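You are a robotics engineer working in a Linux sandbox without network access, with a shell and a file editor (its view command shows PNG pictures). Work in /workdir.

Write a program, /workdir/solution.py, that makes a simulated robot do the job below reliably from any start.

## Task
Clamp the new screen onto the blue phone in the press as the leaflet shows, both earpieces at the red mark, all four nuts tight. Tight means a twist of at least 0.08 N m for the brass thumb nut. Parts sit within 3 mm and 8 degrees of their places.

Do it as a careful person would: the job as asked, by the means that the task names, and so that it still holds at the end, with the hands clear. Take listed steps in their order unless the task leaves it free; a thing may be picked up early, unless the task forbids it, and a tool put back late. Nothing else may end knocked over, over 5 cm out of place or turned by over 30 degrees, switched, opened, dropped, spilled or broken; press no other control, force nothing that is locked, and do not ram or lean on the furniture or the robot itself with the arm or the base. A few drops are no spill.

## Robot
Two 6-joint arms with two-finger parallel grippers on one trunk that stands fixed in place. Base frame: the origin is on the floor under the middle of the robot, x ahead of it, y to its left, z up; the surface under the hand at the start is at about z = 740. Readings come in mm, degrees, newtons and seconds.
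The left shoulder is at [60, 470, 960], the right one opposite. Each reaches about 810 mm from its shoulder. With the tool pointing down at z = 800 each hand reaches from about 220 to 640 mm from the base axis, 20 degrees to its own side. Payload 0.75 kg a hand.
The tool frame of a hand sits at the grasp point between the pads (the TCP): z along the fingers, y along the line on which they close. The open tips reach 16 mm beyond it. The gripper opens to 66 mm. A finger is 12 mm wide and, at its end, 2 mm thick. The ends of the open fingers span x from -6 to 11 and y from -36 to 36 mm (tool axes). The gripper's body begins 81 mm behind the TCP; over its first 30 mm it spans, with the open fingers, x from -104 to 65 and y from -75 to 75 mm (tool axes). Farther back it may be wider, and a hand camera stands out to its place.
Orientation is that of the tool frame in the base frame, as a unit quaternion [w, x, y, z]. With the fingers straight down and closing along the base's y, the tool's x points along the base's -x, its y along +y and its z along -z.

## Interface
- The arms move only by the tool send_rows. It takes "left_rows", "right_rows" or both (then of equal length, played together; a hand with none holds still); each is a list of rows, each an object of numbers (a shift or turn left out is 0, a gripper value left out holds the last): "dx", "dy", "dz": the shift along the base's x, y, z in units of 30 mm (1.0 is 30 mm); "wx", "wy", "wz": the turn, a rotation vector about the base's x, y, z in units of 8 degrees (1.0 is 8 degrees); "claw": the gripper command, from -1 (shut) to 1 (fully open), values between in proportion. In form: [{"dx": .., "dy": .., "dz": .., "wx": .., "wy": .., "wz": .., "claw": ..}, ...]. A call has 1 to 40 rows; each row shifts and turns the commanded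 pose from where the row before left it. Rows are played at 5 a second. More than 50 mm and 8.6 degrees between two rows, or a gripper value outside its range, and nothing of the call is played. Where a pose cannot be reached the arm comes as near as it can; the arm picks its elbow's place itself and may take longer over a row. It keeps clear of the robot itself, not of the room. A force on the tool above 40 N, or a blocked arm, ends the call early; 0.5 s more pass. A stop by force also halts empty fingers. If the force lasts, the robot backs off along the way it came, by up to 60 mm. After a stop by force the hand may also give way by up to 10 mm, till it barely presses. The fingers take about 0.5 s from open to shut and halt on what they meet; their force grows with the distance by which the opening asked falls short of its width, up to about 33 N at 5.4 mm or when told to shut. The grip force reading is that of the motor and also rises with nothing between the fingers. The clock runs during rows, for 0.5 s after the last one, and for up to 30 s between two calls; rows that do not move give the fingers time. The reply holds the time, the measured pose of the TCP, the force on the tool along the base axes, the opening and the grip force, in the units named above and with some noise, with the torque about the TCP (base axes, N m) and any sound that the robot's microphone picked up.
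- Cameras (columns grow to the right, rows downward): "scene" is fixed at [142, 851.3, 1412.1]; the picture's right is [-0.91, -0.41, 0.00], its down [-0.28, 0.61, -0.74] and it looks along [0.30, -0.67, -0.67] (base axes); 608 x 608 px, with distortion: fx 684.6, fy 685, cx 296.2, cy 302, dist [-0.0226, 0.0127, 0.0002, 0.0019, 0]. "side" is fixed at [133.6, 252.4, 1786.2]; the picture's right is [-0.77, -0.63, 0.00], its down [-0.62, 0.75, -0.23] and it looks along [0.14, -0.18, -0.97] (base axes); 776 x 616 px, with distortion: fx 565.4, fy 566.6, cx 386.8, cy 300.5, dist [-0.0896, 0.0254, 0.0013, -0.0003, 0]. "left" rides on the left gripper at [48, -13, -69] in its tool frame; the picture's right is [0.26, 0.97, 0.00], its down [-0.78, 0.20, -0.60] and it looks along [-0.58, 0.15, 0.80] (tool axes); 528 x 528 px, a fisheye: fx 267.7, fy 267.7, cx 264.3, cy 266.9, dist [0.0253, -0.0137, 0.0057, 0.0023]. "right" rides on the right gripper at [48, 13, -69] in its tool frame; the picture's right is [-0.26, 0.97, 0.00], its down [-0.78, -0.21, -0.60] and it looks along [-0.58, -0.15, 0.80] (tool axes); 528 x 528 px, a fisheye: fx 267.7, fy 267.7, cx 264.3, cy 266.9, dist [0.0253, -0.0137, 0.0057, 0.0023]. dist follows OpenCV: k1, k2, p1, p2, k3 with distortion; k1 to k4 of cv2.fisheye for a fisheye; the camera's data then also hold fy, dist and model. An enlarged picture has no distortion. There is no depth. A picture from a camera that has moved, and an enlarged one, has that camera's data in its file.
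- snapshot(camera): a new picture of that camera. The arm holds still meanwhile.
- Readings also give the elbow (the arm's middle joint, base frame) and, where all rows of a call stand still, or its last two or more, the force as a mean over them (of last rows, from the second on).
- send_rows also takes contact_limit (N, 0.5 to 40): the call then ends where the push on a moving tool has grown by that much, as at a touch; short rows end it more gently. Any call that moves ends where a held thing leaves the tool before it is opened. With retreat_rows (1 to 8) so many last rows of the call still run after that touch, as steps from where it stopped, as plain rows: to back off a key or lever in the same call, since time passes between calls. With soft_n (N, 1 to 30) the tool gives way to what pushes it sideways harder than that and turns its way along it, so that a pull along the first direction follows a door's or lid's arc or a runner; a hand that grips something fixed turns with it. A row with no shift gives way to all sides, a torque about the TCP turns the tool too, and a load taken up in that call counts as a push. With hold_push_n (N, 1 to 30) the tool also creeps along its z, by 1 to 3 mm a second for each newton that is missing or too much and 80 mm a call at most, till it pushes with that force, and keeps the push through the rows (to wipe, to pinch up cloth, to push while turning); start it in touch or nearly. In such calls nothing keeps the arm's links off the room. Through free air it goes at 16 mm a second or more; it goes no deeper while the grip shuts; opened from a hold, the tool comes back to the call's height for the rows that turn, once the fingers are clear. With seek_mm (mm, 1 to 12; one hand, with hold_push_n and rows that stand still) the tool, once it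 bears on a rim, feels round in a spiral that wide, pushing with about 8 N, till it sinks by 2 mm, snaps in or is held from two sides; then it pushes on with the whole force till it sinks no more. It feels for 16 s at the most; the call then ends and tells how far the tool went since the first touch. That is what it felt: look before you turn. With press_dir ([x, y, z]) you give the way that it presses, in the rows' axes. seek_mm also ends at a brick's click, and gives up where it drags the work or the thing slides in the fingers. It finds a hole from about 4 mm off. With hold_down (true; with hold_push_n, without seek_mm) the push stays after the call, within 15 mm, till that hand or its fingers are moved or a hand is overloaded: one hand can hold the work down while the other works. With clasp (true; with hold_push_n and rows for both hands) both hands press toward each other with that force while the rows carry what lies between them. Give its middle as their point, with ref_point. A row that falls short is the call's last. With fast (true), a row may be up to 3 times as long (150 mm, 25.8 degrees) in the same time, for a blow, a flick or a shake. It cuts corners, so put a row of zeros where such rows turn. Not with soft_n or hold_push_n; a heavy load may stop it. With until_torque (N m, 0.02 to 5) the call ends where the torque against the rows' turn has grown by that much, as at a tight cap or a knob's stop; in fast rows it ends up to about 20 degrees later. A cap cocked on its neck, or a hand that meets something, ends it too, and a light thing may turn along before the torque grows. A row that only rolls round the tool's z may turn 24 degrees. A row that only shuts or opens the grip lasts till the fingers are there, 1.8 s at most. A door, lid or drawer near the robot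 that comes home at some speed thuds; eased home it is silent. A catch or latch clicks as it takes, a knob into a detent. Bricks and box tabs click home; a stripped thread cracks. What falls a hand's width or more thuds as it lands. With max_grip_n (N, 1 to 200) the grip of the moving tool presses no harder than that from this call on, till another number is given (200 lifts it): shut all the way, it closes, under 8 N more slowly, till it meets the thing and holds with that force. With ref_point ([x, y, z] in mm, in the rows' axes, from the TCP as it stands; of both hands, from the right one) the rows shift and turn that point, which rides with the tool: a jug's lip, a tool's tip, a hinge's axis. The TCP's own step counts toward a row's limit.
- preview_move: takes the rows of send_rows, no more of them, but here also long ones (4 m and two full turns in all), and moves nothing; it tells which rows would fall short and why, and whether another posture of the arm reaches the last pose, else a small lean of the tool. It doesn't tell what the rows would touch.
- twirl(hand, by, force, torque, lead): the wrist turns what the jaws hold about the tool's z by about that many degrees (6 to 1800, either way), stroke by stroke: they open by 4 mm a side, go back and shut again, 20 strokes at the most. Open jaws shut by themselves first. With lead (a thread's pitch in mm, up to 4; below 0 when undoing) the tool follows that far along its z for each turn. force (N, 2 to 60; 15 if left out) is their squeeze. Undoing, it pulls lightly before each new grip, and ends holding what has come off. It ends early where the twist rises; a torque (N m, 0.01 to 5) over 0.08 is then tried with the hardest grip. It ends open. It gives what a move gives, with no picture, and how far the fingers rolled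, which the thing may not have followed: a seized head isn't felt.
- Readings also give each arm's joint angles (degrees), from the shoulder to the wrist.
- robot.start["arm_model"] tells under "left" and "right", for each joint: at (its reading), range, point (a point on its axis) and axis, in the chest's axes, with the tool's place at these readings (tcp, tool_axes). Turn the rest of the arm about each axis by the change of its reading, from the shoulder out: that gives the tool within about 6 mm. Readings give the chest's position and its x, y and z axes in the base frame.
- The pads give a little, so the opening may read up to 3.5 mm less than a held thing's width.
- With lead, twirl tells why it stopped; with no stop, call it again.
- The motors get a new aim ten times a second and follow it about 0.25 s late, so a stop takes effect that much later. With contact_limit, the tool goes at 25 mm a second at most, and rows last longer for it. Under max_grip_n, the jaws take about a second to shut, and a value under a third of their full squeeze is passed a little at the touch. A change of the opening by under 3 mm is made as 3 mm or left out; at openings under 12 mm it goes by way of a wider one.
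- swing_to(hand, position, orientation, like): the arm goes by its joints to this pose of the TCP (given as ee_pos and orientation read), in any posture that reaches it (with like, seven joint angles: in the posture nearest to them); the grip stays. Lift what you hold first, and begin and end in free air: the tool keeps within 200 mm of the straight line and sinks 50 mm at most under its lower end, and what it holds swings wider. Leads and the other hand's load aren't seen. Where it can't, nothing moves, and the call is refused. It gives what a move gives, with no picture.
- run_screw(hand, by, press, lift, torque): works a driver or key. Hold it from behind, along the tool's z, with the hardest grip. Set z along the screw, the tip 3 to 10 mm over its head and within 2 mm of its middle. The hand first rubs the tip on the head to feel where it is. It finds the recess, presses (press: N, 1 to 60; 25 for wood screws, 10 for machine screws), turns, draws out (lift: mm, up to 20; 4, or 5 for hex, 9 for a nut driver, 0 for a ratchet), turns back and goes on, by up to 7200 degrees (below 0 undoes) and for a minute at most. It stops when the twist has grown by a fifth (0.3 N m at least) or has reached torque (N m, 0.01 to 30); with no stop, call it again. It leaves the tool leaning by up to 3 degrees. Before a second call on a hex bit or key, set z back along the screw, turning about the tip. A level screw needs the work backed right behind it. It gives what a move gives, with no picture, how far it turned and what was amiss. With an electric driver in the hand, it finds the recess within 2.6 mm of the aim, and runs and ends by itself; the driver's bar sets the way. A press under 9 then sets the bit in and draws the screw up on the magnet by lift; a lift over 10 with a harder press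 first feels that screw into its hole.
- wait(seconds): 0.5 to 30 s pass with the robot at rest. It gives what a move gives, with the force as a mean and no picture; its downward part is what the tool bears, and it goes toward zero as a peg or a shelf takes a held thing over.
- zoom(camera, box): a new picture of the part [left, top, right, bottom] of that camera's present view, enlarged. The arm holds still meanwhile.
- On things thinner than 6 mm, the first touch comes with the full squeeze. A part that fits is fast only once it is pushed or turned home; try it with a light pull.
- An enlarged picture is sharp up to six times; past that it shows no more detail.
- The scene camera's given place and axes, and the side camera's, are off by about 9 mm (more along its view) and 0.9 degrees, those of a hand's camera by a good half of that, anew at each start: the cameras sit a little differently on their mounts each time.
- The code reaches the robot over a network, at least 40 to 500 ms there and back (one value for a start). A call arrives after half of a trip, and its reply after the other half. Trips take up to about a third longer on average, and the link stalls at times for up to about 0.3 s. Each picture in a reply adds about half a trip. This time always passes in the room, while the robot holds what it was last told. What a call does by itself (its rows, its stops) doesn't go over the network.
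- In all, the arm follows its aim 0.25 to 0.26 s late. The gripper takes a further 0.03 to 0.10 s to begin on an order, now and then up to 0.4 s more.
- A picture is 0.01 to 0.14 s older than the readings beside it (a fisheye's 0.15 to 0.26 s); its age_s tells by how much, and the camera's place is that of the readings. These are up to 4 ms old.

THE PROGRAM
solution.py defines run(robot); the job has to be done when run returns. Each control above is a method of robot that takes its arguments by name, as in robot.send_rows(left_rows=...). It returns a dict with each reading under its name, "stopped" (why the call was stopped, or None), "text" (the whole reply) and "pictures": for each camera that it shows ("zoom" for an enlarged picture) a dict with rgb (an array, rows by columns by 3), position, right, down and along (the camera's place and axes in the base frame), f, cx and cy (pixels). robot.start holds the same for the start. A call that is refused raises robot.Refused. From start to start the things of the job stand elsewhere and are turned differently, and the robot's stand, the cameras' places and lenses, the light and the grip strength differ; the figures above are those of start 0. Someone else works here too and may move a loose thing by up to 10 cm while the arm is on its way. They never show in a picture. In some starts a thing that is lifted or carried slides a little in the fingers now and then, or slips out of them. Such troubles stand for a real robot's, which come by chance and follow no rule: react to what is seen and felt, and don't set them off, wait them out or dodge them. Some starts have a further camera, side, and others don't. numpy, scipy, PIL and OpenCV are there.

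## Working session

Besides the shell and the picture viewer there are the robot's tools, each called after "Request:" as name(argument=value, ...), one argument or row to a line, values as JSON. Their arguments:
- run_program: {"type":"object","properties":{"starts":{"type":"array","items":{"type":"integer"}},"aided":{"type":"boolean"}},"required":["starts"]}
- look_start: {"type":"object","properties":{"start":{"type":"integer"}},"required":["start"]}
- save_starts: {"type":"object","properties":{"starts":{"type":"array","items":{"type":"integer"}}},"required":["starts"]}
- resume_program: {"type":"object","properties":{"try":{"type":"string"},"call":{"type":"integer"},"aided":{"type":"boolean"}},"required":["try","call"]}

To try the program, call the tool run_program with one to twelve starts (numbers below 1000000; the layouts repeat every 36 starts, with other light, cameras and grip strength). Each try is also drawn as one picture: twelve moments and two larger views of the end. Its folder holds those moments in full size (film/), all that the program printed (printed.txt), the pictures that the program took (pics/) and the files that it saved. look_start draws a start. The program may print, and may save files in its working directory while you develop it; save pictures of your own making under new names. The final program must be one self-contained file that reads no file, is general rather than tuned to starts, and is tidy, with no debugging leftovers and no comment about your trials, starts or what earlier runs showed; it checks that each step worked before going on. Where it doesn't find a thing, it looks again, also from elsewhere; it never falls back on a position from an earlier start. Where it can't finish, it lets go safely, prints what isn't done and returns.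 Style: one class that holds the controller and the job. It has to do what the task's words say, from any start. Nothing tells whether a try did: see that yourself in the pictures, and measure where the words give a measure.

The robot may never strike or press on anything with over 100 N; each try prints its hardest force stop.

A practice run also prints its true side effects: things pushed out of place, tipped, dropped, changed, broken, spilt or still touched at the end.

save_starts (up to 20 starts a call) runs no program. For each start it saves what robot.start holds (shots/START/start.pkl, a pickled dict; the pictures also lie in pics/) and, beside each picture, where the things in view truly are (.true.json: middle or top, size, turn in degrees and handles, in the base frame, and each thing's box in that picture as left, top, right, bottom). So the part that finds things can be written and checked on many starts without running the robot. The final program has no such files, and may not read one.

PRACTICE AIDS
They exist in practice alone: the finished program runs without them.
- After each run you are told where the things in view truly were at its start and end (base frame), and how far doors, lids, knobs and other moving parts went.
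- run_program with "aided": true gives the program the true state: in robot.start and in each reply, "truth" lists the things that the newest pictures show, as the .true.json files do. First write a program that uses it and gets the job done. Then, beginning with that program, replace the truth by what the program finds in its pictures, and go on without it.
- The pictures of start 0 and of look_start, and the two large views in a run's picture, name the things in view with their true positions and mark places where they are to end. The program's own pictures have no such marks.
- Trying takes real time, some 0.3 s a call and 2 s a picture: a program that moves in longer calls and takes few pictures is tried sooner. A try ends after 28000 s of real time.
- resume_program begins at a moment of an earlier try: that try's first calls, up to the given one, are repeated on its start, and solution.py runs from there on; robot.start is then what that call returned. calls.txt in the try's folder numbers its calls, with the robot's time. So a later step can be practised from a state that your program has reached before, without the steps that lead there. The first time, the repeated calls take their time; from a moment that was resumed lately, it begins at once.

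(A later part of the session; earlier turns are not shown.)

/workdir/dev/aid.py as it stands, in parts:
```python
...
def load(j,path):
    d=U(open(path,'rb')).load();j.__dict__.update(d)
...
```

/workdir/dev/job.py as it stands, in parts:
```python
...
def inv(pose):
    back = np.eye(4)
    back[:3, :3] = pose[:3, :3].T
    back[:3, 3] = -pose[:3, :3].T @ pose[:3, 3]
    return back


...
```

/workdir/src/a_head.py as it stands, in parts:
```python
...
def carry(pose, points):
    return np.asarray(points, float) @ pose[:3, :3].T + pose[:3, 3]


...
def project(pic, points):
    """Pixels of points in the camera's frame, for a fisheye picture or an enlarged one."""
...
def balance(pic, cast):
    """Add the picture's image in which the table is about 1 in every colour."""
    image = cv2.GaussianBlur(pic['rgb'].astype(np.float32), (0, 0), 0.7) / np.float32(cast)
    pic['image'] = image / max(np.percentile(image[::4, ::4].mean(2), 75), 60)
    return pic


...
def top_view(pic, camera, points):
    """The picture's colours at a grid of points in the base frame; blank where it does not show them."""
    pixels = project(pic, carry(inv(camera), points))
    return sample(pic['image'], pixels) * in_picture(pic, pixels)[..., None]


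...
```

Request:
run_program(
  starts=[5,6,7,8,9,10,11,12,13,14,15,16],
  aided=true,
)

```text
start 5: the program ran to its end; ended at 141 s after 50 calls; force stops 0; side effects: none; picture: runs/021_start5/film.png
truly, at the start (base frame, mm): screen press middle [504.0, -5.0, 772.0], turned -88.0 degrees; orange corner stop middle [464.0, 322.0, 752.0], turned -42.0 degrees; orange corner stop middle [338.0, 17.0, 752.0], turned -19.0 degrees; orange corner stop middle [421.0, 112.0, 752.0], turned 6.0 degrees; orange corner stop middle [436.0, 251.0, 752.0], turned 176.0 degrees; green rubber pad middle [604.0, 340.0, 754.0], turned -87.0 degrees; open blue phone middle [609.0, 254.0, 757.0], turned -87.0 degrees; white screen bezel middle [614.0, 168.0, 754.0], turned -87.0 degrees; new phone screen middle [596.0, -167.0, 754.0], turned -101.0 degrees; yellow rubber pad middle [579.0, -252.0, 756.0], turned -101.0 degrees; pressure plate middle [562.0, -336.0, 758.0], turned -101.0 degrees; red clamp bar middle [387.0, -153.0, 745.0], turned -80.0 degrees; red clamp bar middle [321.0, -277.0, 745.0], turned 85.0 degrees; brass thumb nut middle [335.0, -81.0, 747.0], turned -78.0 degrees; brass thumb nut middle [441.0, -233.0, 747.0], turned -54.0 degrees; brass thumb nut middle [392.0, -314.0, 747.0], turned 77.0 degrees
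truly, at the end (base frame, mm): screen press middle [504.0, -5.0, 772.0], turned -88.0 degrees; orange corner stop middle [464.0, 322.0, 752.0], turned -42.0 degrees; orange corner stop middle [338.0, 17.0, 752.0], turned -19.0 degrees; orange corner stop middle [421.0, 112.0, 752.0], turned 6.0 degrees; orange corner stop middle [436.0, 251.0, 752.0], turned 176.0 degrees; green rubber pad middle [604.0, 340.0, 754.0], turned -87.0 degrees; open blue phone middle [609.0, 254.0, 757.0], turned -87.0 degrees; white screen bezel middle [614.0, 168.0, 754.0], turned -87.0 degrees; new phone screen middle [596.0, -167.0, 754.0], turned -101.0 degrees; yellow rubber pad middle [579.0, -252.0, 756.0], turned -101.0 degrees; pressure plate middle [562.0, -336.0, 758.0], turned -101.0 degrees; red clamp bar middle [387.0, -153.0, 745.0], turned -80.0 degrees; red clamp bar middle [321.0, -277.0, 745.0], turned 85.0 degrees; brass thumb nut middle [335.0, -81.0, 747.0], turned -78.0 degrees; brass thumb nut middle [441.0, -233.0, 747.0], turned -54.0 degrees; brass thumb nut middle [392.0, -314.0, 747.0], turned 77.0 degrees
93.3 [(array([-0.03, -0.08,  0.04,  0.64, -0.08, -0.51]), array([-1.28,  5.14,  0.38, -0.05, -0.24, -0.14])), (array([ 0.23,  0.07,  0.21, -1.63,  0.35,  1.04]), array([-4.31, -2.95, -1.9 , -0.21,  0.15,  0.22]))] [502.57  -7.67 753.7    0.     0.     1.6 ] 14
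8 views; corner:0.94/2 corner:0.92/3 corner:0.90/3 corner:0.87/2 clamp :1.00/3 clamp :0.98/4 thumb :1.00/4 thumb :1.00/2 thumb :1.00/97 thumb :0.99/2 green :1.00/3 yellow:1.00/3 phone:0.77/3 screen:0.98/4 bezel:0.93/4 pressu:0.99/4
SAVED cal t 140.5

start 6: the program ran to its end; ended at 159 s after 61 calls; force stops 0; side effects: none; picture: runs/021_start6/film.png
truly, at the start (base frame, mm): screen press middle [533.0, 53.0, 772.0], turned -90.0 degrees; orange corner stop middle [382.0, 322.0, 752.0], turned 145.0 degrees; orange corner stop middle [481.0, 288.0, 752.0], turned -91.0 degrees; orange corner stop middle [400.0, 52.0, 752.0], turned -73.0 degrees; orange corner stop middle [389.0, 233.0, 752.0], turned 137.0 degrees; green rubber pad middle [618.0, 365.0, 754.0], turned -85.0 degrees; open blue phone middle [626.0, 279.0, 757.0], turned -85.0 degrees; white screen bezel middle [633.0, 193.0, 754.0], turned -85.0 degrees; new phone screen middle [603.0, -97.0, 754.0], turned -99.0 degrees; yellow rubber pad middle [589.0, -182.0, 756.0], turned -99.0 degrees; pressure plate middle [575.0, -267.0, 758.0], turned -99.0 degrees; red clamp bar middle [371.0, 154.0, 745.0], turned -155.0 degrees; red clamp bar middle [395.0, -361.0, 745.0], turned -178.0 degrees; brass thumb nut middle [331.0, 39.0, 747.0], turned 78.0 degrees; brass thumb nut middle [398.0, -30.0, 747.0], turned 99.0 degrees; brass thumb nut middle [411.0, -238.0, 747.0], turned -113.0 degrees
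truly, at the end (base frame, mm): screen press middle [533.0, 53.0, 772.0], turned -90.0 degrees; orange corner stop middle [382.0, 322.0, 752.0], turned 145.0 degrees; orange corner stop middle [481.0, 288.0, 752.0], turned -91.0 degrees; orange corner stop middle [400.0, 52.0, 752.0], turned -73.0 degrees; orange corner stop middle [389.0, 233.0, 752.0], turned 137.0 degrees; green rubber pad middle [618.0, 365.0, 754.0], turned -85.0 degrees; open blue phone middle [626.0, 279.0, 757.0], turned -85.0 degrees; white screen bezel middle [633.0, 193.0, 754.0], turned -85.0 degrees; new phone screen middle [603.0, -97.0, 754.0], turned -99.0 degrees; yellow rubber pad middle [589.0, -182.0, 756.0], turned -99.0 degrees; pressure plate middle [575.0, -267.0, 758.0], turned -99.0 degrees; red clamp bar middle [371.0, 154.0, 745.0], turned -155.0 degrees; red clamp bar middle [395.0, -361.0, 745.0], turned -178.0 degrees; brass thumb nut middle [331.0, 39.0, 747.0], turned 78.0 degrees; brass thumb nut middle [398.0, -30.0, 747.0], turned 99.0 degrees; brass thumb nut middle [411.0, -238.0, 747.0], turned -113.0 degrees
116.1 [(array([-0.71, -0.26, -0.09,  3.57, -0.24,  1.51]), array([ 0.29,  4.06,  5.78, -0.03,  0.06, -0.01])), (array([-0.53,  0.27, -0.09, -0.33,  1.65,  0.44]), array([ 2.44, -1.95,  0.01,  0.22, -0.35, -0.28]))] [532.7   48.29 753.7    0.     0.     0.46] 14
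8 views; corner:0.92/5 corner:0.89/4 corner:0.89/6 corner:0.84/5 clamp :0.95/4 clamp :0.92/6 thumb :0.98/4 thumb :0.97/5 thumb :0.96/3 thumb :0.91/88 green :1.00/6 yellow:1.00/5 phone:0.82/5 screen:0.97/5 bezel:0.94/5 pressu:1.00/6
SAVED cal t 158.6

start 7: the program ran to its end; ended at 149 s after 51 calls; force stops 0; side effects: none; picture: runs/021_start7/film.png
truly, at the start (base frame, mm): screen press middle [473.0, -2.0, 772.0], turned -93.0 degrees; orange corner stop middle [347.0, -40.0, 752.0], turned 169.0 degrees; orange corner stop middle [377.0, 113.0, 752.0], turned -52.0 degrees; orange corner stop middle [321.0, 309.0, 752.0], turned 36.0 degrees; orange corner stop middle [294.0, 223.0, 752.0], turned 6.0 degrees; green rubber pad middle [563.0, 316.0, 754.0], turned -110.0 degrees; open blue phone middle [533.0, 235.0, 757.0], turned -110.0 degrees; white screen bezel middle [503.0, 154.0, 754.0], turned -110.0 degrees; new phone screen middle [558.0, -184.0, 754.0], turned -100.0 degrees; yellow rubber pad middle [544.0, -269.0, 756.0], turned -100.0 degrees; pressure plate middle [529.0, -354.0, 758.0], turned -100.0 degrees; red clamp bar middle [285.0, -10.0, 745.0], turned 80.0 degrees; red clamp bar middle [294.0, -319.0, 745.0], turned 127.0 degrees; brass thumb nut middle [368.0, -105.0, 747.0], turned 0.0 degrees; brass thumb nut middle [386.0, -167.0, 747.0], turned -23.0 degrees; brass thumb nut middle [301.0, -176.0, 747.0], turned -63.0 degrees
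truly, at the end (base frame, mm): screen press middle [473.0, -2.0, 772.0], turned -93.0 degrees; orange corner stop middle [347.0, -40.0, 752.0], turned 169.0 degrees; orange corner stop middle [377.0, 113.0, 752.0], turned -52.0 degrees; orange corner stop middle [321.0, 309.0, 752.0], turned 36.0 degrees; orange corner stop middle [294.0, 223.0, 752.0], turned 6.0 degrees; green rubber pad middle [563.0, 316.0, 754.0], turned -110.0 degrees; open blue phone middle [533.0, 235.0, 757.0], turned -110.0 degrees; white screen bezel middle [503.0, 154.0, 754.0], turned -110.0 degrees; new phone screen middle [558.0, -184.0, 754.0], turned -100.0 degrees; yellow rubber pad middle [544.0, -269.0, 756.0], turned -100.0 degrees; pressure plate middle [529.0, -354.0, 758.0], turned -100.0 degrees; red clamp bar middle [285.0, -10.0, 745.0], turned 80.0 degrees; red clamp bar middle [294.0, -319.0, 745.0], turned 127.0 degrees; brass thumb nut middle [368.0, -105.0, 747.0], turned 0.0 degrees; brass thumb nut middle [386.0, -167.0, 747.0], turned -23.0 degrees; brass thumb nut middle [301.0, -176.0, 747.0], turned -63.0 degrees
101.2 [(array([-0.36, -0.17,  0.31,  1.32, -1.41, -0.73]), array([ 0.41, -4.53, 11.42, -0.32, -0.56, -0.38])), (array([-0.69,  0.21, -0.36,  1.17,  0.11,  4.44]), array([-1.03, -0.98,  1.88,  0.64, -0.62, -0.28]))] [475.93  -2.65 753.7    0.     0.    -2.82] 14
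8 views; corner:0.94/3 corner:0.92/4 corner:0.92/3 corner:0.83/4 clamp :0.99/3 clamp :0.96/2 thumb :1.00/3 thumb :1.00/3 thumb :1.00/166 thumb :0.99/2 green :1.00/5 yellow:1.00/3 phone:0.95/4 screen:0.97/3 bezel:0.99/3 pressu:0.99/2
SAVED cal t 148.9

start 8: the program ran to its end; ended at 141 s after 50 calls; force stops 0; side effects: none; picture: runs/021_start8/film.png
truly, at the start (base frame, mm): screen press middle [465.0, -4.0, 772.0], turned -97.0 degrees; orange corner stop middle [432.0, -125.0, 752.0], turned -80.0 degrees; orange corner stop middle [294.0, 174.0, 752.0], turned -48.0 degrees; orange corner stop middle [305.0, 249.0, 752.0], turned -34.0 degrees; orange corner stop middle [318.0, 34.0, 752.0], turned 21.0 degrees; green rubber pad middle [428.0, 321.0, 754.0], turned -79.0 degrees; open blue phone middle [444.0, 237.0, 757.0], turned -79.0 degrees; white screen bezel middle [460.0, 152.0, 754.0], turned -79.0 degrees; new phone screen middle [556.0, -166.0, 754.0], turned -93.0 degrees; yellow rubber pad middle [552.0, -252.0, 756.0], turned -93.0 degrees; pressure plate middle [547.0, -337.0, 758.0], turned -93.0 degrees; red clamp bar middle [313.0, -167.0, 745.0], turned -131.0 degrees; red clamp bar middle [336.0, -322.0, 745.0], turned -83.0 degrees; brass thumb nut middle [312.0, -88.0, 747.0], turned -98.0 degrees; brass thumb nut middle [416.0, -244.0, 747.0], turned 167.0 degrees; brass thumb nut middle [400.0, -187.0, 747.0], turned -144.0 degrees
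truly, at the end (base frame, mm): screen press middle [465.0, -4.0, 772.0], turned -97.0 degrees; orange corner stop middle [432.0, -125.0, 752.0], turned -80.0 degrees; orange corner stop middle [294.0, 174.0, 752.0], turned -48.0 degrees; orange corner stop middle [305.0, 249.0, 752.0], turned -34.0 degrees; orange corner stop middle [318.0, 34.0, 752.0], turned 21.0 degrees; green rubber pad middle [428.0, 321.0, 754.0], turned -79.0 degrees; open blue phone middle [444.0, 237.0, 757.0], turned -79.0 degrees; white screen bezel middle [460.0, 152.0, 754.0], turned -79.0 degrees; new phone screen middle [556.0, -166.0, 754.0], turned -93.0 degrees; yellow rubber pad middle [552.0, -252.0, 756.0], turned -93.0 degrees; pressure plate middle [547.0, -337.0, 758.0], turned -93.0 degrees; red clamp bar middle [313.0, -167.0, 745.0], turned -131.0 degrees; red clamp bar middle [336.0, -322.0, 745.0], turned -83.0 degrees; brass thumb nut middle [312.0, -88.0, 747.0], turned -98.0 degrees; brass thumb nut middle [416.0, -244.0, 747.0], turned 167.0 degrees; brass thumb nut middle [400.0, -187.0, 747.0], turned -144.0 degrees
93.2 [(array([-0.75, -0.35,  1.09,  0.12, -0.44,  0.32]), array([ 1.76,  1.28, -7.26, -0.3 ,  0.08,  0.02])), (array([-0.17,  0.48, -1.  ,  1.35,  0.07,  1.36]), array([-5.31, -0.97,  2.86, -0.17, -0.41, -0.17]))] [467.26  -0.85 753.7    0.     0.    -7.32] 14
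8 views; corner:0.93/6 corner:0.91/2 corner:0.86/4 corner:0.82/3 clamp :0.96/5 clamp :0.96/4 thumb :1.00/4 thumb :0.99/168 thumb :0.97/4 thumb :0.88/4 green :1.00/5 yellow:0.98/5 phone:0.93/4 screen:0.91/4 bezel:0.97/1 pressu:1.00/5
SAVED cal t 141.1

start 9: the program ran to its end; ended at 150 s after 52 calls; force stops 0; side effects: none; picture: runs/021_start9/film.png
truly, at the start (base frame, mm): screen press middle [484.0, 107.0, 772.0], turned -86.0 degrees; orange corner stop middle [336.0, 361.0, 752.0], turned 57.0 degrees; orange corner stop middle [425.0, 314.0, 752.0], turned -58.0 degrees; orange corner stop middle [323.0, 265.0, 752.0], turned 77.0 degrees; orange corner stop middle [348.0, 418.0, 752.0], turned -33.0 degrees; green rubber pad middle [574.0, 442.0, 754.0], turned -86.0 degrees; open blue phone middle [579.0, 356.0, 757.0], turned -86.0 degrees; white screen bezel middle [585.0, 270.0, 754.0], turned -86.0 degrees; new phone screen middle [529.0, -90.0, 754.0], turned -99.0 degrees; yellow rubber pad middle [516.0, -175.0, 756.0], turned -99.0 degrees; pressure plate middle [503.0, -260.0, 758.0], turned -99.0 degrees; red clamp bar middle [304.0, 4.0, 745.0], turned -172.0 degrees; red clamp bar middle [325.0, -286.0, 745.0], turned -176.0 degrees; brass thumb nut middle [284.0, -86.0, 747.0], turned -83.0 degrees; brass thumb nut middle [389.0, -90.0, 747.0], turned 141.0 degrees; brass thumb nut middle [346.0, -180.0, 747.0], turned -81.0 degrees
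truly, at the end (base frame, mm): screen press middle [484.0, 107.0, 772.0], turned -86.0 degrees; orange corner stop middle [336.0, 361.0, 752.0], turned 57.0 degrees; orange corner stop middle [425.0, 314.0, 752.0], turned -58.0 degrees; orange corner stop middle [323.0, 265.0, 752.0], turned 77.0 degrees; orange corner stop middle [348.0, 418.0, 752.0], turned -33.0 degrees; green rubber pad middle [574.0, 442.0, 754.0], turned -86.0 degrees; open blue phone middle [579.0, 356.0, 757.0], turned -86.0 degrees; white screen bezel middle [585.0, 270.0, 754.0], turned -86.0 degrees; new phone screen middle [529.0, -90.0, 754.0], turned -99.0 degrees; yellow rubber pad middle [516.0, -175.0, 756.0], turned -99.0 degrees; pressure plate middle [503.0, -260.0, 758.0], turned -99.0 degrees; red clamp bar middle [304.0, 4.0, 745.0], turned -172.0 degrees; red clamp bar middle [325.0, -286.0, 745.0], turned -176.0 degrees; brass thumb nut middle [284.0, -86.0, 747.0], turned -83.0 degrees; brass thumb nut middle [389.0, -90.0, 747.0], turned 141.0 degrees; brass thumb nut middle [346.0, -180.0, 747.0], turned -81.0 degrees
103.7 [(array([ 0.4 ,  0.13, -0.34, -1.16, -1.81, -2.43]), array([ 6.17,  3.65, -0.8 , -0.09,  0.37,  0.26])), (array([-1.26,  0.04,  0.01,  2.74, -1.43,  4.21]), array([ 4.22,  0.45, -3.01,  0.43, -0.08,  0.  ]))] [491.51 107.6  753.7    0.     0.     3.98] 14
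8 views; corner:0.93/8 corner:0.92/9 corner:0.92/9 corner:0.91/7 clamp :0.98/7 clamp :0.97/7 thumb :1.00/6 thumb :0.99/6 thumb :0.99/46 thumb :0.90/6 green :1.00/8 yellow:1.00/6 phone:0.79/9 screen:0.88/8 bezel:0.97/8 pressu:0.99/6
SAVED cal t 149.4

start 10: the program ran to its end; ended at 156 s after 54 calls; force stops 0; side effects: none; picture: runs/021_start10/film.png
truly, at the start (base frame, mm): screen press middle [419.0, 52.0, 772.0], turned -88.0 degrees; orange corner stop middle [289.0, 162.0, 752.0], turned 157.0 degrees; orange corner stop middle [376.0, 216.0, 752.0], turned -177.0 degrees; orange corner stop middle [270.0, 41.0, 752.0], turned -91.0 degrees; orange corner stop middle [383.0, 357.0, 752.0], turned -140.0 degrees; green rubber pad middle [511.0, 357.0, 754.0], turned -92.0 degrees; open blue phone middle [508.0, 271.0, 757.0], turned -92.0 degrees; white screen bezel middle [504.0, 185.0, 754.0], turned -92.0 degrees; new phone screen middle [520.0, -105.0, 754.0], turned -87.0 degrees; yellow rubber pad middle [525.0, -191.0, 756.0], turned -87.0 degrees; pressure plate middle [530.0, -277.0, 758.0], turned -87.0 degrees; red clamp bar middle [263.0, -114.0, 745.0], turned -93.0 degrees; red clamp bar middle [364.0, -326.0, 745.0], turned 11.0 degrees; brass thumb nut middle [280.0, -16.0, 747.0], turned -24.0 degrees; brass thumb nut middle [330.0, -60.0, 747.0], turned -145.0 degrees; brass thumb nut middle [328.0, -147.0, 747.0], turned 61.0 degrees
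truly, at the end (base frame, mm): screen press middle [419.0, 52.0, 772.0], turned -88.0 degrees; orange corner stop middle [289.0, 162.0, 752.0], turned 157.0 degrees; orange corner stop middle [376.0, 216.0, 752.0], turned -177.0 degrees; orange corner stop middle [270.0, 41.0, 752.0], turned -91.0 degrees; orange corner stop middle [383.0, 357.0, 752.0], turned -140.0 degrees; green rubber pad middle [511.0, 357.0, 754.0], turned -92.0 degrees; open blue phone middle [508.0, 271.0, 757.0], turned -92.0 degrees; white screen bezel middle [504.0, 185.0, 754.0], turned -92.0 degrees; new phone screen middle [520.0, -105.0, 754.0], turned -87.0 degrees; yellow rubber pad middle [525.0, -191.0, 756.0], turned -87.0 degrees; pressure plate middle [530.0, -277.0, 758.0], turned -87.0 degrees; red clamp bar middle [263.0, -114.0, 745.0], turned -93.0 degrees; red clamp bar middle [364.0, -326.0, 745.0], turned 11.0 degrees; brass thumb nut middle [280.0, -16.0, 747.0], turned -24.0 degrees; brass thumb nut middle [330.0, -60.0, 747.0], turned -145.0 degrees; brass thumb nut middle [328.0, -147.0, 747.0], turned 61.0 degrees
107.7 [(array([ 0.7 , -0.11,  0.12, -1.65, -1.25,  4.47]), array([ 0.76,  3.48,  4.02, -0.08,  0.25,  0.04])), (array([-1.54,  0.05, -0.33,  3.89,  0.59,  2.5 ]), array([-1.35, -1.14,  1.29,  0.08, -0.19, -0.03]))] [422.19  52.26 753.7    0.     0.     1.93] 14
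8 views; corner:0.94/4 corner:0.91/3 corner:0.90/4 corner:0.85/4 clamp :0.99/2 clamp :0.97/2 thumb :1.00/3 thumb :1.00/4 thumb :1.00/2 thumb :1.00/69 green :1.00/4 yellow:0.88/1 phone:0.92/3 screen:0.98/2 bezel:0.97/4 pressu:0.99/2
SAVED cal t 155.2

start 11: the program crashed; ended at 32 s after 11 calls; force stops 0; side effects: none; picture: runs/021_start11/film.png
truly, at the start (base frame, mm): screen press middle [437.0, 53.0, 772.0], turned -94.0 degrees; orange corner stop middle [301.0, -26.0, 752.0], turned -151.0 degrees; orange corner stop middle [367.0, 375.0, 752.0], turned -17.0 degrees; orange corner stop middle [277.0, 46.0, 752.0], turned 1.0 degrees; orange corner stop middle [365.0, 187.0, 752.0], turned -115.0 degrees; green rubber pad middle [523.0, 360.0, 754.0], turned -90.0 degrees; open blue phone middle [523.0, 274.0, 757.0], turned -90.0 degrees; white screen bezel middle [523.0, 188.0, 754.0], turned -90.0 degrees; new phone screen middle [532.0, -100.0, 754.0], turned -93.0 degrees; yellow rubber pad middle [527.0, -186.0, 756.0], turned -93.0 degrees; pressure plate middle [523.0, -272.0, 758.0], turned -93.0 degrees; red clamp bar middle [289.0, 142.0, 745.0], turned 76.0 degrees; red clamp bar middle [255.0, -183.0, 745.0], turned 119.0 degrees; brass thumb nut middle [332.0, -103.0, 747.0], turned -6.0 degrees; brass thumb nut middle [327.0, -204.0, 747.0], turned -72.0 degrees; brass thumb nut middle [363.0, -311.0, 747.0], turned -68.0 degrees
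truly, at the end (base frame, mm): screen press middle [437.0, 53.0, 772.0], turned -94.0 degrees; orange corner stop middle [301.0, -26.0, 752.0], turned -151.0 degrees; orange corner stop middle [367.0, 375.0, 752.0], turned -17.0 degrees; orange corner stop middle [277.0, 46.0, 752.0], turned 1.0 degrees; orange corner stop middle [365.0, 187.0, 752.0], turned -115.0 degrees; green rubber pad middle [523.0, 360.0, 754.0], turned -90.0 degrees; open blue phone middle [523.0, 274.0, 757.0], turned -90.0 degrees; white screen bezel middle [523.0, 188.0, 754.0], turned -90.0 degrees; new phone screen middle [532.0, -100.0, 754.0], turned -93.0 degrees; yellow rubber pad middle [527.0, -186.0, 756.0], turned -93.0 degrees; pressure plate middle [523.0, -272.0, 758.0], turned -93.0 degrees; red clamp bar middle [289.0, 142.0, 745.0], turned 76.0 degrees; red clamp bar middle [255.0, -183.0, 745.0], turned 119.0 degrees; brass thumb nut middle [332.0, -103.0, 747.0], turned -6.0 degrees; brass thumb nut middle [327.0, -204.0, 747.0], turned -72.0 degrees; brass thumb nut middle [363.0, -311.0, 747.0], turned -68.0 degrees
Traceback (most recent call last):
  File "solution.py", line 15, in run
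    j.call_on(h);j.study_press(h,6)
                 ~~~~~~~~~~~~~^^^^^
  File "/workdir/dev/job.py", line 790, in study_press
    self.travel(hand, views[k], still=2)
    ~~~~~~~~~~~^^^^^^^^^^^^^^^^^^^^^^^^^
  File "/workdir/dev/job.py", line 663, in travel
    self.go(hand, *route, speed=25 if hand.held else 40, still=still)
    ~~~~~~~^^^^^^^^^^^^^^^^^^^^^^^^^^^^^^^^^^^^^^^^^^^^^^^^^^^^^^^^^^
  File "/workdir/dev/job.py", line 605, in go
    raise Trouble(f'the {hand.side} arm does not reach')
job.Trouble: the right arm does not reach

start 12: the program crashed; ended at 34 s after 11 calls; force stops 0; side effects: none; picture: runs/021_start12/film.png
truly, at the start (base frame, mm): screen press middle [433.0, 15.0, 772.0], turned -89.0 degrees; orange corner stop middle [347.0, 196.0, 752.0], turned -33.0 degrees; orange corner stop middle [293.0, 139.0, 752.0], turned 161.0 degrees; orange corner stop middle [305.0, -87.0, 752.0], turned -150.0 degrees; orange corner stop middle [283.0, 372.0, 752.0], turned 159.0 degrees; green rubber pad middle [467.0, 329.0, 754.0], turned -80.0 degrees; open blue phone middle [482.0, 244.0, 757.0], turned -80.0 degrees; white screen bezel middle [496.0, 159.0, 754.0], turned -80.0 degrees; new phone screen middle [462.0, -161.0, 754.0], turned -75.0 degrees; yellow rubber pad middle [484.0, -244.0, 756.0], turned -75.0 degrees; pressure plate middle [506.0, -327.0, 758.0], turned -75.0 degrees; red clamp bar middle [282.0, 28.0, 745.0], turned 82.0 degrees; red clamp bar middle [290.0, -276.0, 745.0], turned 84.0 degrees; brass thumb nut middle [300.0, -173.0, 747.0], turned 70.0 degrees; brass thumb nut middle [215.0, -119.0, 747.0], turned -137.0 degrees; brass thumb nut middle [339.0, -303.0, 747.0], turned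 37.0 degrees
truly, at the end (base frame, mm): screen press middle [433.0, 15.0, 772.0], turned -89.0 degrees; orange corner stop middle [347.0, 196.0, 752.0], turned -33.0 degrees; orange corner stop middle [293.0, 139.0, 752.0], turned 161.0 degrees; orange corner stop middle [305.0, -87.0, 752.0], turned -150.0 degrees; orange corner stop middle [283.0, 372.0, 752.0], turned 159.0 degrees; green rubber pad middle [467.0, 329.0, 754.0], turned -80.0 degrees; open blue phone middle [482.0, 244.0, 757.0], turned -80.0 degrees; white screen bezel middle [496.0, 159.0, 754.0], turned -80.0 degrees; new phone screen middle [462.0, -161.0, 754.0], turned -75.0 degrees; yellow rubber pad middle [484.0, -244.0, 756.0], turned -75.0 degrees; pressure plate middle [506.0, -327.0, 758.0], turned -75.0 degrees; red clamp bar middle [282.0, 28.0, 745.0], turned 82.0 degrees; red clamp bar middle [290.0, -276.0, 745.0], turned 84.0 degrees; brass thumb nut middle [300.0, -173.0, 747.0], turned 70.0 degrees; brass thumb nut middle [215.0, -119.0, 747.0], turned -137.0 degrees; brass thumb nut middle [339.0, -303.0, 747.0], turned 37.0 degrees
Traceback (most recent call last):
  File "solution.py", line 15, in run
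    j.call_on(h);j.study_press(h,6)
                 ~~~~~~~~~~~~~^^^^^
  File "/workdir/dev/job.py", line 790, in study_press
    self.travel(hand, views[k], still=2)
    ~~~~~~~~~~~^^^^^^^^^^^^^^^^^^^^^^^^^
  File "/workdir/dev/job.py", line 663, in travel
    self.go(hand, *route, speed=25 if hand.held else 40, still=still)
    ~~~~~~~^^^^^^^^^^^^^^^^^^^^^^^^^^^^^^^^^^^^^^^^^^^^^^^^^^^^^^^^^^
  File "/workdir/dev/job.py", line 605, in go
    raise Trouble(f'the {hand.side} arm does not reach')
job.Trouble: the right arm does not reach

start 13: the program ran to its end; ended at 147 s after 51 calls; force stops 0; side effects: none; picture: runs/021_start13/film.png
truly, at the start (base frame, mm): screen press middle [538.0, -17.0, 772.0], turned -91.0 degrees; orange corner stop middle [405.0, 305.0, 752.0], turned 56.0 degrees; orange corner stop middle [392.0, 212.0, 752.0], turned 102.0 degrees; orange corner stop middle [374.0, 65.0, 752.0], turned -127.0 degrees; orange corner stop middle [436.0, 104.0, 752.0], turned -73.0 degrees; green rubber pad middle [578.0, 304.0, 754.0], turned -76.0 degrees; open blue phone middle [599.0, 221.0, 757.0], turned -76.0 degrees; white screen bezel middle [621.0, 138.0, 754.0], turned -76.0 degrees; new phone screen middle [623.0, -166.0, 754.0], turned -106.0 degrees; yellow rubber pad middle [600.0, -249.0, 756.0], turned -106.0 degrees; pressure plate middle [576.0, -332.0, 758.0], turned -106.0 degrees; red clamp bar middle [366.0, -128.0, 745.0], turned -101.0 degrees; red clamp bar middle [373.0, -390.0, 745.0], turned -19.0 degrees; brass thumb nut middle [441.0, -164.0, 747.0], turned -155.0 degrees; brass thumb nut middle [323.0, -215.0, 747.0], turned -81.0 degrees; brass thumb nut middle [330.0, -284.0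, 747.0], turned 104.0 degrees
truly, at the end (base frame, mm): screen press middle [538.0, -17.0, 772.0], turned -91.0 degrees; orange corner stop middle [405.0, 305.0, 752.0], turned 56.0 degrees; orange corner stop middle [392.0, 212.0, 752.0], turned 102.0 degrees; orange corner stop middle [374.0, 65.0, 752.0], turned -127.0 degrees; orange corner stop middle [436.0, 104.0, 752.0], turned -73.0 degrees; green rubber pad middle [578.0, 304.0, 754.0], turned -76.0 degrees; open blue phone middle [599.0, 221.0, 757.0], turned -76.0 degrees; white screen bezel middle [621.0, 138.0, 754.0], turned -76.0 degrees; new phone screen middle [623.0, -166.0, 754.0], turned -106.0 degrees; yellow rubber pad middle [600.0, -249.0, 756.0], turned -106.0 degrees; pressure plate middle [576.0, -332.0, 758.0], turned -106.0 degrees; red clamp bar middle [366.0, -128.0, 745.0], turned -101.0 degrees; red clamp bar middle [373.0, -390.0, 745.0], turned -19.0 degrees; brass thumb nut middle [441.0, -164.0, 747.0], turned -155.0 degrees; brass thumb nut middle [323.0, -215.0, 747.0], turned -81.0 degrees; brass thumb nut middle [330.0, -284.0, 747.0], turned 104.0 degrees
99.5 [(array([-2.49,  0.21, -1.02,  6.65,  1.66,  2.26]), array([ 3.94,  2.96,  4.72,  0.15, -0.19, -0.28])), (array([ 0.13,  0.27, -0.14, -1.03, -0.46,  4.14]), array([4.06, 0.76, 4.89, 0.3 , 0.53, 0.46]))] [540.74 -19.62 753.7    0.     0.    -0.42] 14
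8 views; corner:0.90/4 corner:0.85/1 corner:0.85/2 corner:0.84/4 clamp :1.00/3 clamp :0.99/3 thumb :1.00/2 thumb :0.99/2 thumb :0.99/115 thumb :0.99/4 green :1.00/3 yellow:1.00/4 phone:0.93/2 screen:0.99/4 bezel:0.95/2 pressu:0.99/3
SAVED cal t 146.4

start 14: the program ran to its end; ended at 130 s after 51 calls; force stops 0; side effects: none; picture: runs/021_start14/film.png
truly, at the start (base frame, mm): screen press middle [530.0, 48.0, 772.0], turned -82.0 degrees; orange corner stop middle [346.0, 235.0, 752.0], turned 84.0 degrees; orange corner stop middle [412.0, 178.0, 752.0], turned 157.0 degrees; orange corner stop middle [336.0, 362.0, 752.0], turned -144.0 degrees; orange corner stop middle [436.0, 414.0, 752.0], turned -149.0 degrees; green rubber pad middle [583.0, 368.0, 754.0], turned -97.0 degrees; open blue phone middle [572.0, 283.0, 757.0], turned -97.0 degrees; white screen bezel middle [561.0, 197.0, 754.0], turned -97.0 degrees; new phone screen middle [623.0, -107.0, 754.0], turned -99.0 degrees; yellow rubber pad middle [609.0, -192.0, 756.0], turned -99.0 degrees; pressure plate middle [595.0, -277.0, 758.0], turned -99.0 degrees; red clamp bar middle [355.0, -69.0, 745.0], turned -162.0 degrees; red clamp bar middle [342.0, -301.0, 745.0], turned -75.0 degrees; brass thumb nut middle [426.0, -219.0, 747.0], turned 69.0 degrees; brass thumb nut middle [482.0, -101.0, 747.0], turned 103.0 degrees; brass thumb nut middle [355.0, -140.0, 747.0], turned 146.0 degrees
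truly, at the end (base frame, mm): screen press middle [530.0, 48.0, 772.0], turned -82.0 degrees; orange corner stop middle [346.0, 235.0, 752.0], turned 84.0 degrees; orange corner stop middle [412.0, 178.0, 752.0], turned 157.0 degrees; orange corner stop middle [336.0, 362.0, 752.0], turned -144.0 degrees; orange corner stop middle [436.0, 414.0, 752.0], turned -149.0 degrees; green rubber pad middle [583.0, 368.0, 754.0], turned -97.0 degrees; open blue phone middle [572.0, 283.0, 757.0], turned -97.0 degrees; white screen bezel middle [561.0, 197.0, 754.0], turned -97.0 degrees; new phone screen middle [623.0, -107.0, 754.0], turned -99.0 degrees; yellow rubber pad middle [609.0, -192.0, 756.0], turned -99.0 degrees; pressure plate middle [595.0, -277.0, 758.0], turned -99.0 degrees; red clamp bar middle [355.0, -69.0, 745.0], turned -162.0 degrees; red clamp bar middle [342.0, -301.0, 745.0], turned -75.0 degrees; brass thumb nut middle [426.0, -219.0, 747.0], turned 69.0 degrees; brass thumb nut middle [482.0, -101.0, 747.0], turned 103.0 degrees; brass thumb nut middle [355.0, -140.0, 747.0], turned 146.0 degrees
87.4 [(array([ 0.54, -0.06,  0.26, -2.19, -0.12, -5.9 ]), array([-1.72,  0.65, -3.73,  0.24, -0.1 ,  0.13])), (array([-1.54, -0.47,  0.61,  4.54, -0.47, -3.68]), array([-3.44, -2.85,  1.32, -0.28, -0.14, -0.17]))] [530.39  50.81 753.7    0.     0.     8.12] 14
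8 views; corner:0.94/2 corner:0.94/2 corner:0.93/2 corner:0.90/2 clamp :1.00/3 clamp :0.99/3 thumb :0.99/125 thumb :0.98/2 thumb :0.94/2 thumb :0.93/3 green :1.00/3 yellow:1.00/2 phone:0.96/2 screen:0.97/2 bezel:0.99/3 pressu:1.00/2
SAVED cal t 129.6

start 15: the program ran to its end; ended at 153 s after 51 calls; force stops 0; side effects: none; picture: runs/021_start15/film.png
truly, at the start (base frame, mm): screen press middle [444.0, 63.0, 772.0], turned -87.0 degrees; orange corner stop middle [593.0, 109.0, 752.0], turned 162.0 degrees; orange corner stop middle [309.0, 338.0, 752.0], turned 146.0 degrees; orange corner stop middle [282.0, 109.0, 752.0], turned 74.0 degrees; orange corner stop middle [333.0, 420.0, 752.0], turned -118.0 degrees; green rubber pad middle [481.0, 390.0, 754.0], turned -82.0 degrees; open blue phone middle [493.0, 304.0, 757.0], turned -82.0 degrees; white screen bezel middle [505.0, 219.0, 754.0], turned -82.0 degrees; new phone screen middle [557.0, -80.0, 754.0], turned -96.0 degrees; yellow rubber pad middle [548.0, -166.0, 756.0], turned -96.0 degrees; pressure plate middle [539.0, -251.0, 758.0], turned -96.0 degrees; red clamp bar middle [338.0, -148.0, 745.0], turned -100.0 degrees; red clamp bar middle [370.0, -338.0, 745.0], turned 3.0 degrees; brass thumb nut middle [302.0, -2.0, 747.0], turned -176.0 degrees; brass thumb nut middle [389.0, -119.0, 747.0], turned -70.0 degrees; brass thumb nut middle [382.0, -56.0, 747.0], turned -142.0 degrees
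truly, at the end (base frame, mm): screen press middle [444.0, 63.0, 772.0], turned -87.0 degrees; orange corner stop middle [593.0, 109.0, 752.0], turned 162.0 degrees; orange corner stop middle [309.0, 338.0, 752.0], turned 146.0 degrees; orange corner stop middle [282.0, 109.0, 752.0], turned 74.0 degrees; orange corner stop middle [333.0, 420.0, 752.0], turned -118.0 degrees; green rubber pad middle [481.0, 390.0, 754.0], turned -82.0 degrees; open blue phone middle [493.0, 304.0, 757.0], turned -82.0 degrees; white screen bezel middle [505.0, 219.0, 754.0], turned -82.0 degrees; new phone screen middle [557.0, -80.0, 754.0], turned -96.0 degrees; yellow rubber pad middle [548.0, -166.0, 756.0], turned -96.0 degrees; pressure plate middle [539.0, -251.0, 758.0], turned -96.0 degrees; red clamp bar middle [338.0, -148.0, 745.0], turned -100.0 degrees; red clamp bar middle [370.0, -338.0, 745.0], turned 3.0 degrees; brass thumb nut middle [302.0, -2.0, 747.0], turned -176.0 degrees; brass thumb nut middle [389.0, -119.0, 747.0], turned -70.0 degrees; brass thumb nut middle [382.0, -56.0, 747.0], turned -142.0 degrees
106.8 [(array([-0.97,  0.07,  0.16,  1.31, -3.66, -2.45]), array([ 0.36,  1.03, -7.71,  0.14, -0.24, -0.1 ])), (array([-1.61,  0.4 , -1.  ,  4.39, -2.33,  0.68]), array([-1.18,  3.9 ,  5.13, -0.23, -0.12, -0.04]))] [459.03  64.79 753.7    0.     0.     2.8 ] 14
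8 views; corner:0.87/13 corner:0.83/15 corner:0.82/15 corner:0.81/12 clamp :0.99/15 clamp :0.98/15 thumb :1.00/15 thumb :1.00/14 thumb :1.00/169 thumb :0.99/15 green :1.00/12 yellow:0.99/16 phone:0.93/13 screen:0.98/15 bezel:0.86/15 pressu:0.99/14
SAVED cal t 152.5

start 16: the program ran to its end; ended at 240 s after 90 calls; force stops 0; side effects: none; picture: runs/021_start16/film.png
truly, at the start (base frame, mm): screen press middle [501.0, 110.0, 772.0], turned -87.0 degrees; orange corner stop middle [391.0, 401.0, 752.0], turned -101.0 degrees; orange corner stop middle [398.0, 259.0, 752.0], turned 97.0 degrees; orange corner stop middle [357.0, 345.0, 752.0], turned 13.0 degrees; orange corner stop middle [292.0, 228.0, 752.0], turned -19.0 degrees; green rubber pad middle [524.0, 434.0, 754.0], turned -88.0 degrees; open blue phone middle [527.0, 348.0, 757.0], turned -88.0 degrees; white screen bezel middle [531.0, 262.0, 754.0], turned -88.0 degrees; new phone screen middle [500.0, -64.0, 754.0], turned -88.0 degrees; yellow rubber pad middle [503.0, -150.0, 756.0], turned -88.0 degrees; pressure plate middle [505.0, -236.0, 758.0], turned -88.0 degrees; red clamp bar middle [349.0, 122.0, 745.0], turned -91.0 degrees; red clamp bar middle [334.0, -210.0, 745.0], turned 88.0 degrees; brass thumb nut middle [285.0, -19.0, 747.0], turned 97.0 degrees; brass thumb nut middle [356.0, -19.0, 747.0], turned -64.0 degrees; brass thumb nut middle [288.0, -79.0, 747.0], turned -92.0 degrees
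truly, at the end (base frame, mm): screen press middle [501.0, 110.0, 772.0], turned -87.0 degrees; orange corner stop middle [391.0, 401.0, 752.0], turned -101.0 degrees; orange corner stop middle [398.0, 259.0, 752.0], turned 97.0 degrees; orange corner stop middle [357.0, 345.0, 752.0], turned 13.0 degrees; orange corner stop middle [292.0, 228.0, 752.0], turned -19.0 degrees; green rubber pad middle [524.0, 434.0, 754.0], turned -88.0 degrees; open blue phone middle [527.0, 348.0, 757.0], turned -88.0 degrees; white screen bezel middle [531.0, 262.0, 754.0], turned -88.0 degrees; new phone screen middle [500.0, -64.0, 754.0], turned -88.0 degrees; yellow rubber pad middle [503.0, -150.0, 756.0], turned -88.0 degrees; pressure plate middle [505.0, -236.0, 758.0], turned -88.0 degrees; red clamp bar middle [349.0, 122.0, 745.0], turned -91.0 degrees; red clamp bar middle [334.0, -210.0, 745.0], turned 88.0 degrees; brass thumb nut middle [285.0, -19.0, 747.0], turned 97.0 degrees; brass thumb nut middle [356.0, -19.0, 747.0], turned -64.0 degrees; brass thumb nut middle [288.0, -79.0, 747.0], turned -92.0 degrees
108.0 [(array([ 0.83, -0.01,  0.01, -0.53, -2.26, -1.33]), array([-3.19,  0.72, -0.27, -0.26,  0.08,  0.15])), (array([-1.51,  0.19, -0.37,  1.31,  1.91, -2.59]), array([ 0.56,  4.43,  1.4 ,  0.04, -0.33, -0.34]))] [504.9  104.38 753.7    0.     0.     2.23] 14
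TROUBLE a thumb nut is not to be found
24 views; corner:0.95/7 corner:0.91/8 corner:0.91/6 corner:0.90/6 clamp :1.00/3 clamp :1.00/5 thumb :1.00/2 thumb :1.00/59 thumb :1.00/3
SAVED cal t 239.8
```

```bash
cd /workdir && cat > /tmp/t2.py <<'E'
import sys;sys.path.insert(0,'/workdir/dev')
from aid import *
data,press=pickle.load(open('runs/021_start16/survey.pkl','rb'))
xs=np.arange(850,150,-1.0);ys=np.arange(650,-650,-1.0)
G=np.stack(np.broadcast_arrays(xs[:,None],ys,750.),-1)
best=np.full(G.shape[:2],1e9);out=np.zeros(G.shape,np.float32)
for d in data[:16]:
    balance(d['pic'],d['cast']);im=top_view(d['pic'],d['camera'],G)
    px=project(d['pic'],carry(inv(d['camera']),G))
    c=np.linalg.norm(G-d['camera'][:3,3],axis=2)+1000*(im.max(2)==0)+500*(px[...,1]>170)
    m=c<best;out[m]=im[m];best[m]=c[m]
cv2.imwrite('/tmp/a.png',np.clip(out[:,:,::-1]*190,0,255))
E
python3 /tmp/t2.py; tail -8 runs/021_start11/calls.txt | cut -c1-200
```

```text
4 7.9 s send_rows
5 8.1 s snapshot
6 16.9 s send_rows
7 17.1 s snapshot
8 22.9 s send_rows
9 23.1 s snapshot
10 31.2 s send_rows
11 31.4 s snapshot[ WARN:0@2.837] global loadsave.cpp:1063 imwrite_ Unsupported depth image for selected encoder is fallbacked to CV_8U.
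```

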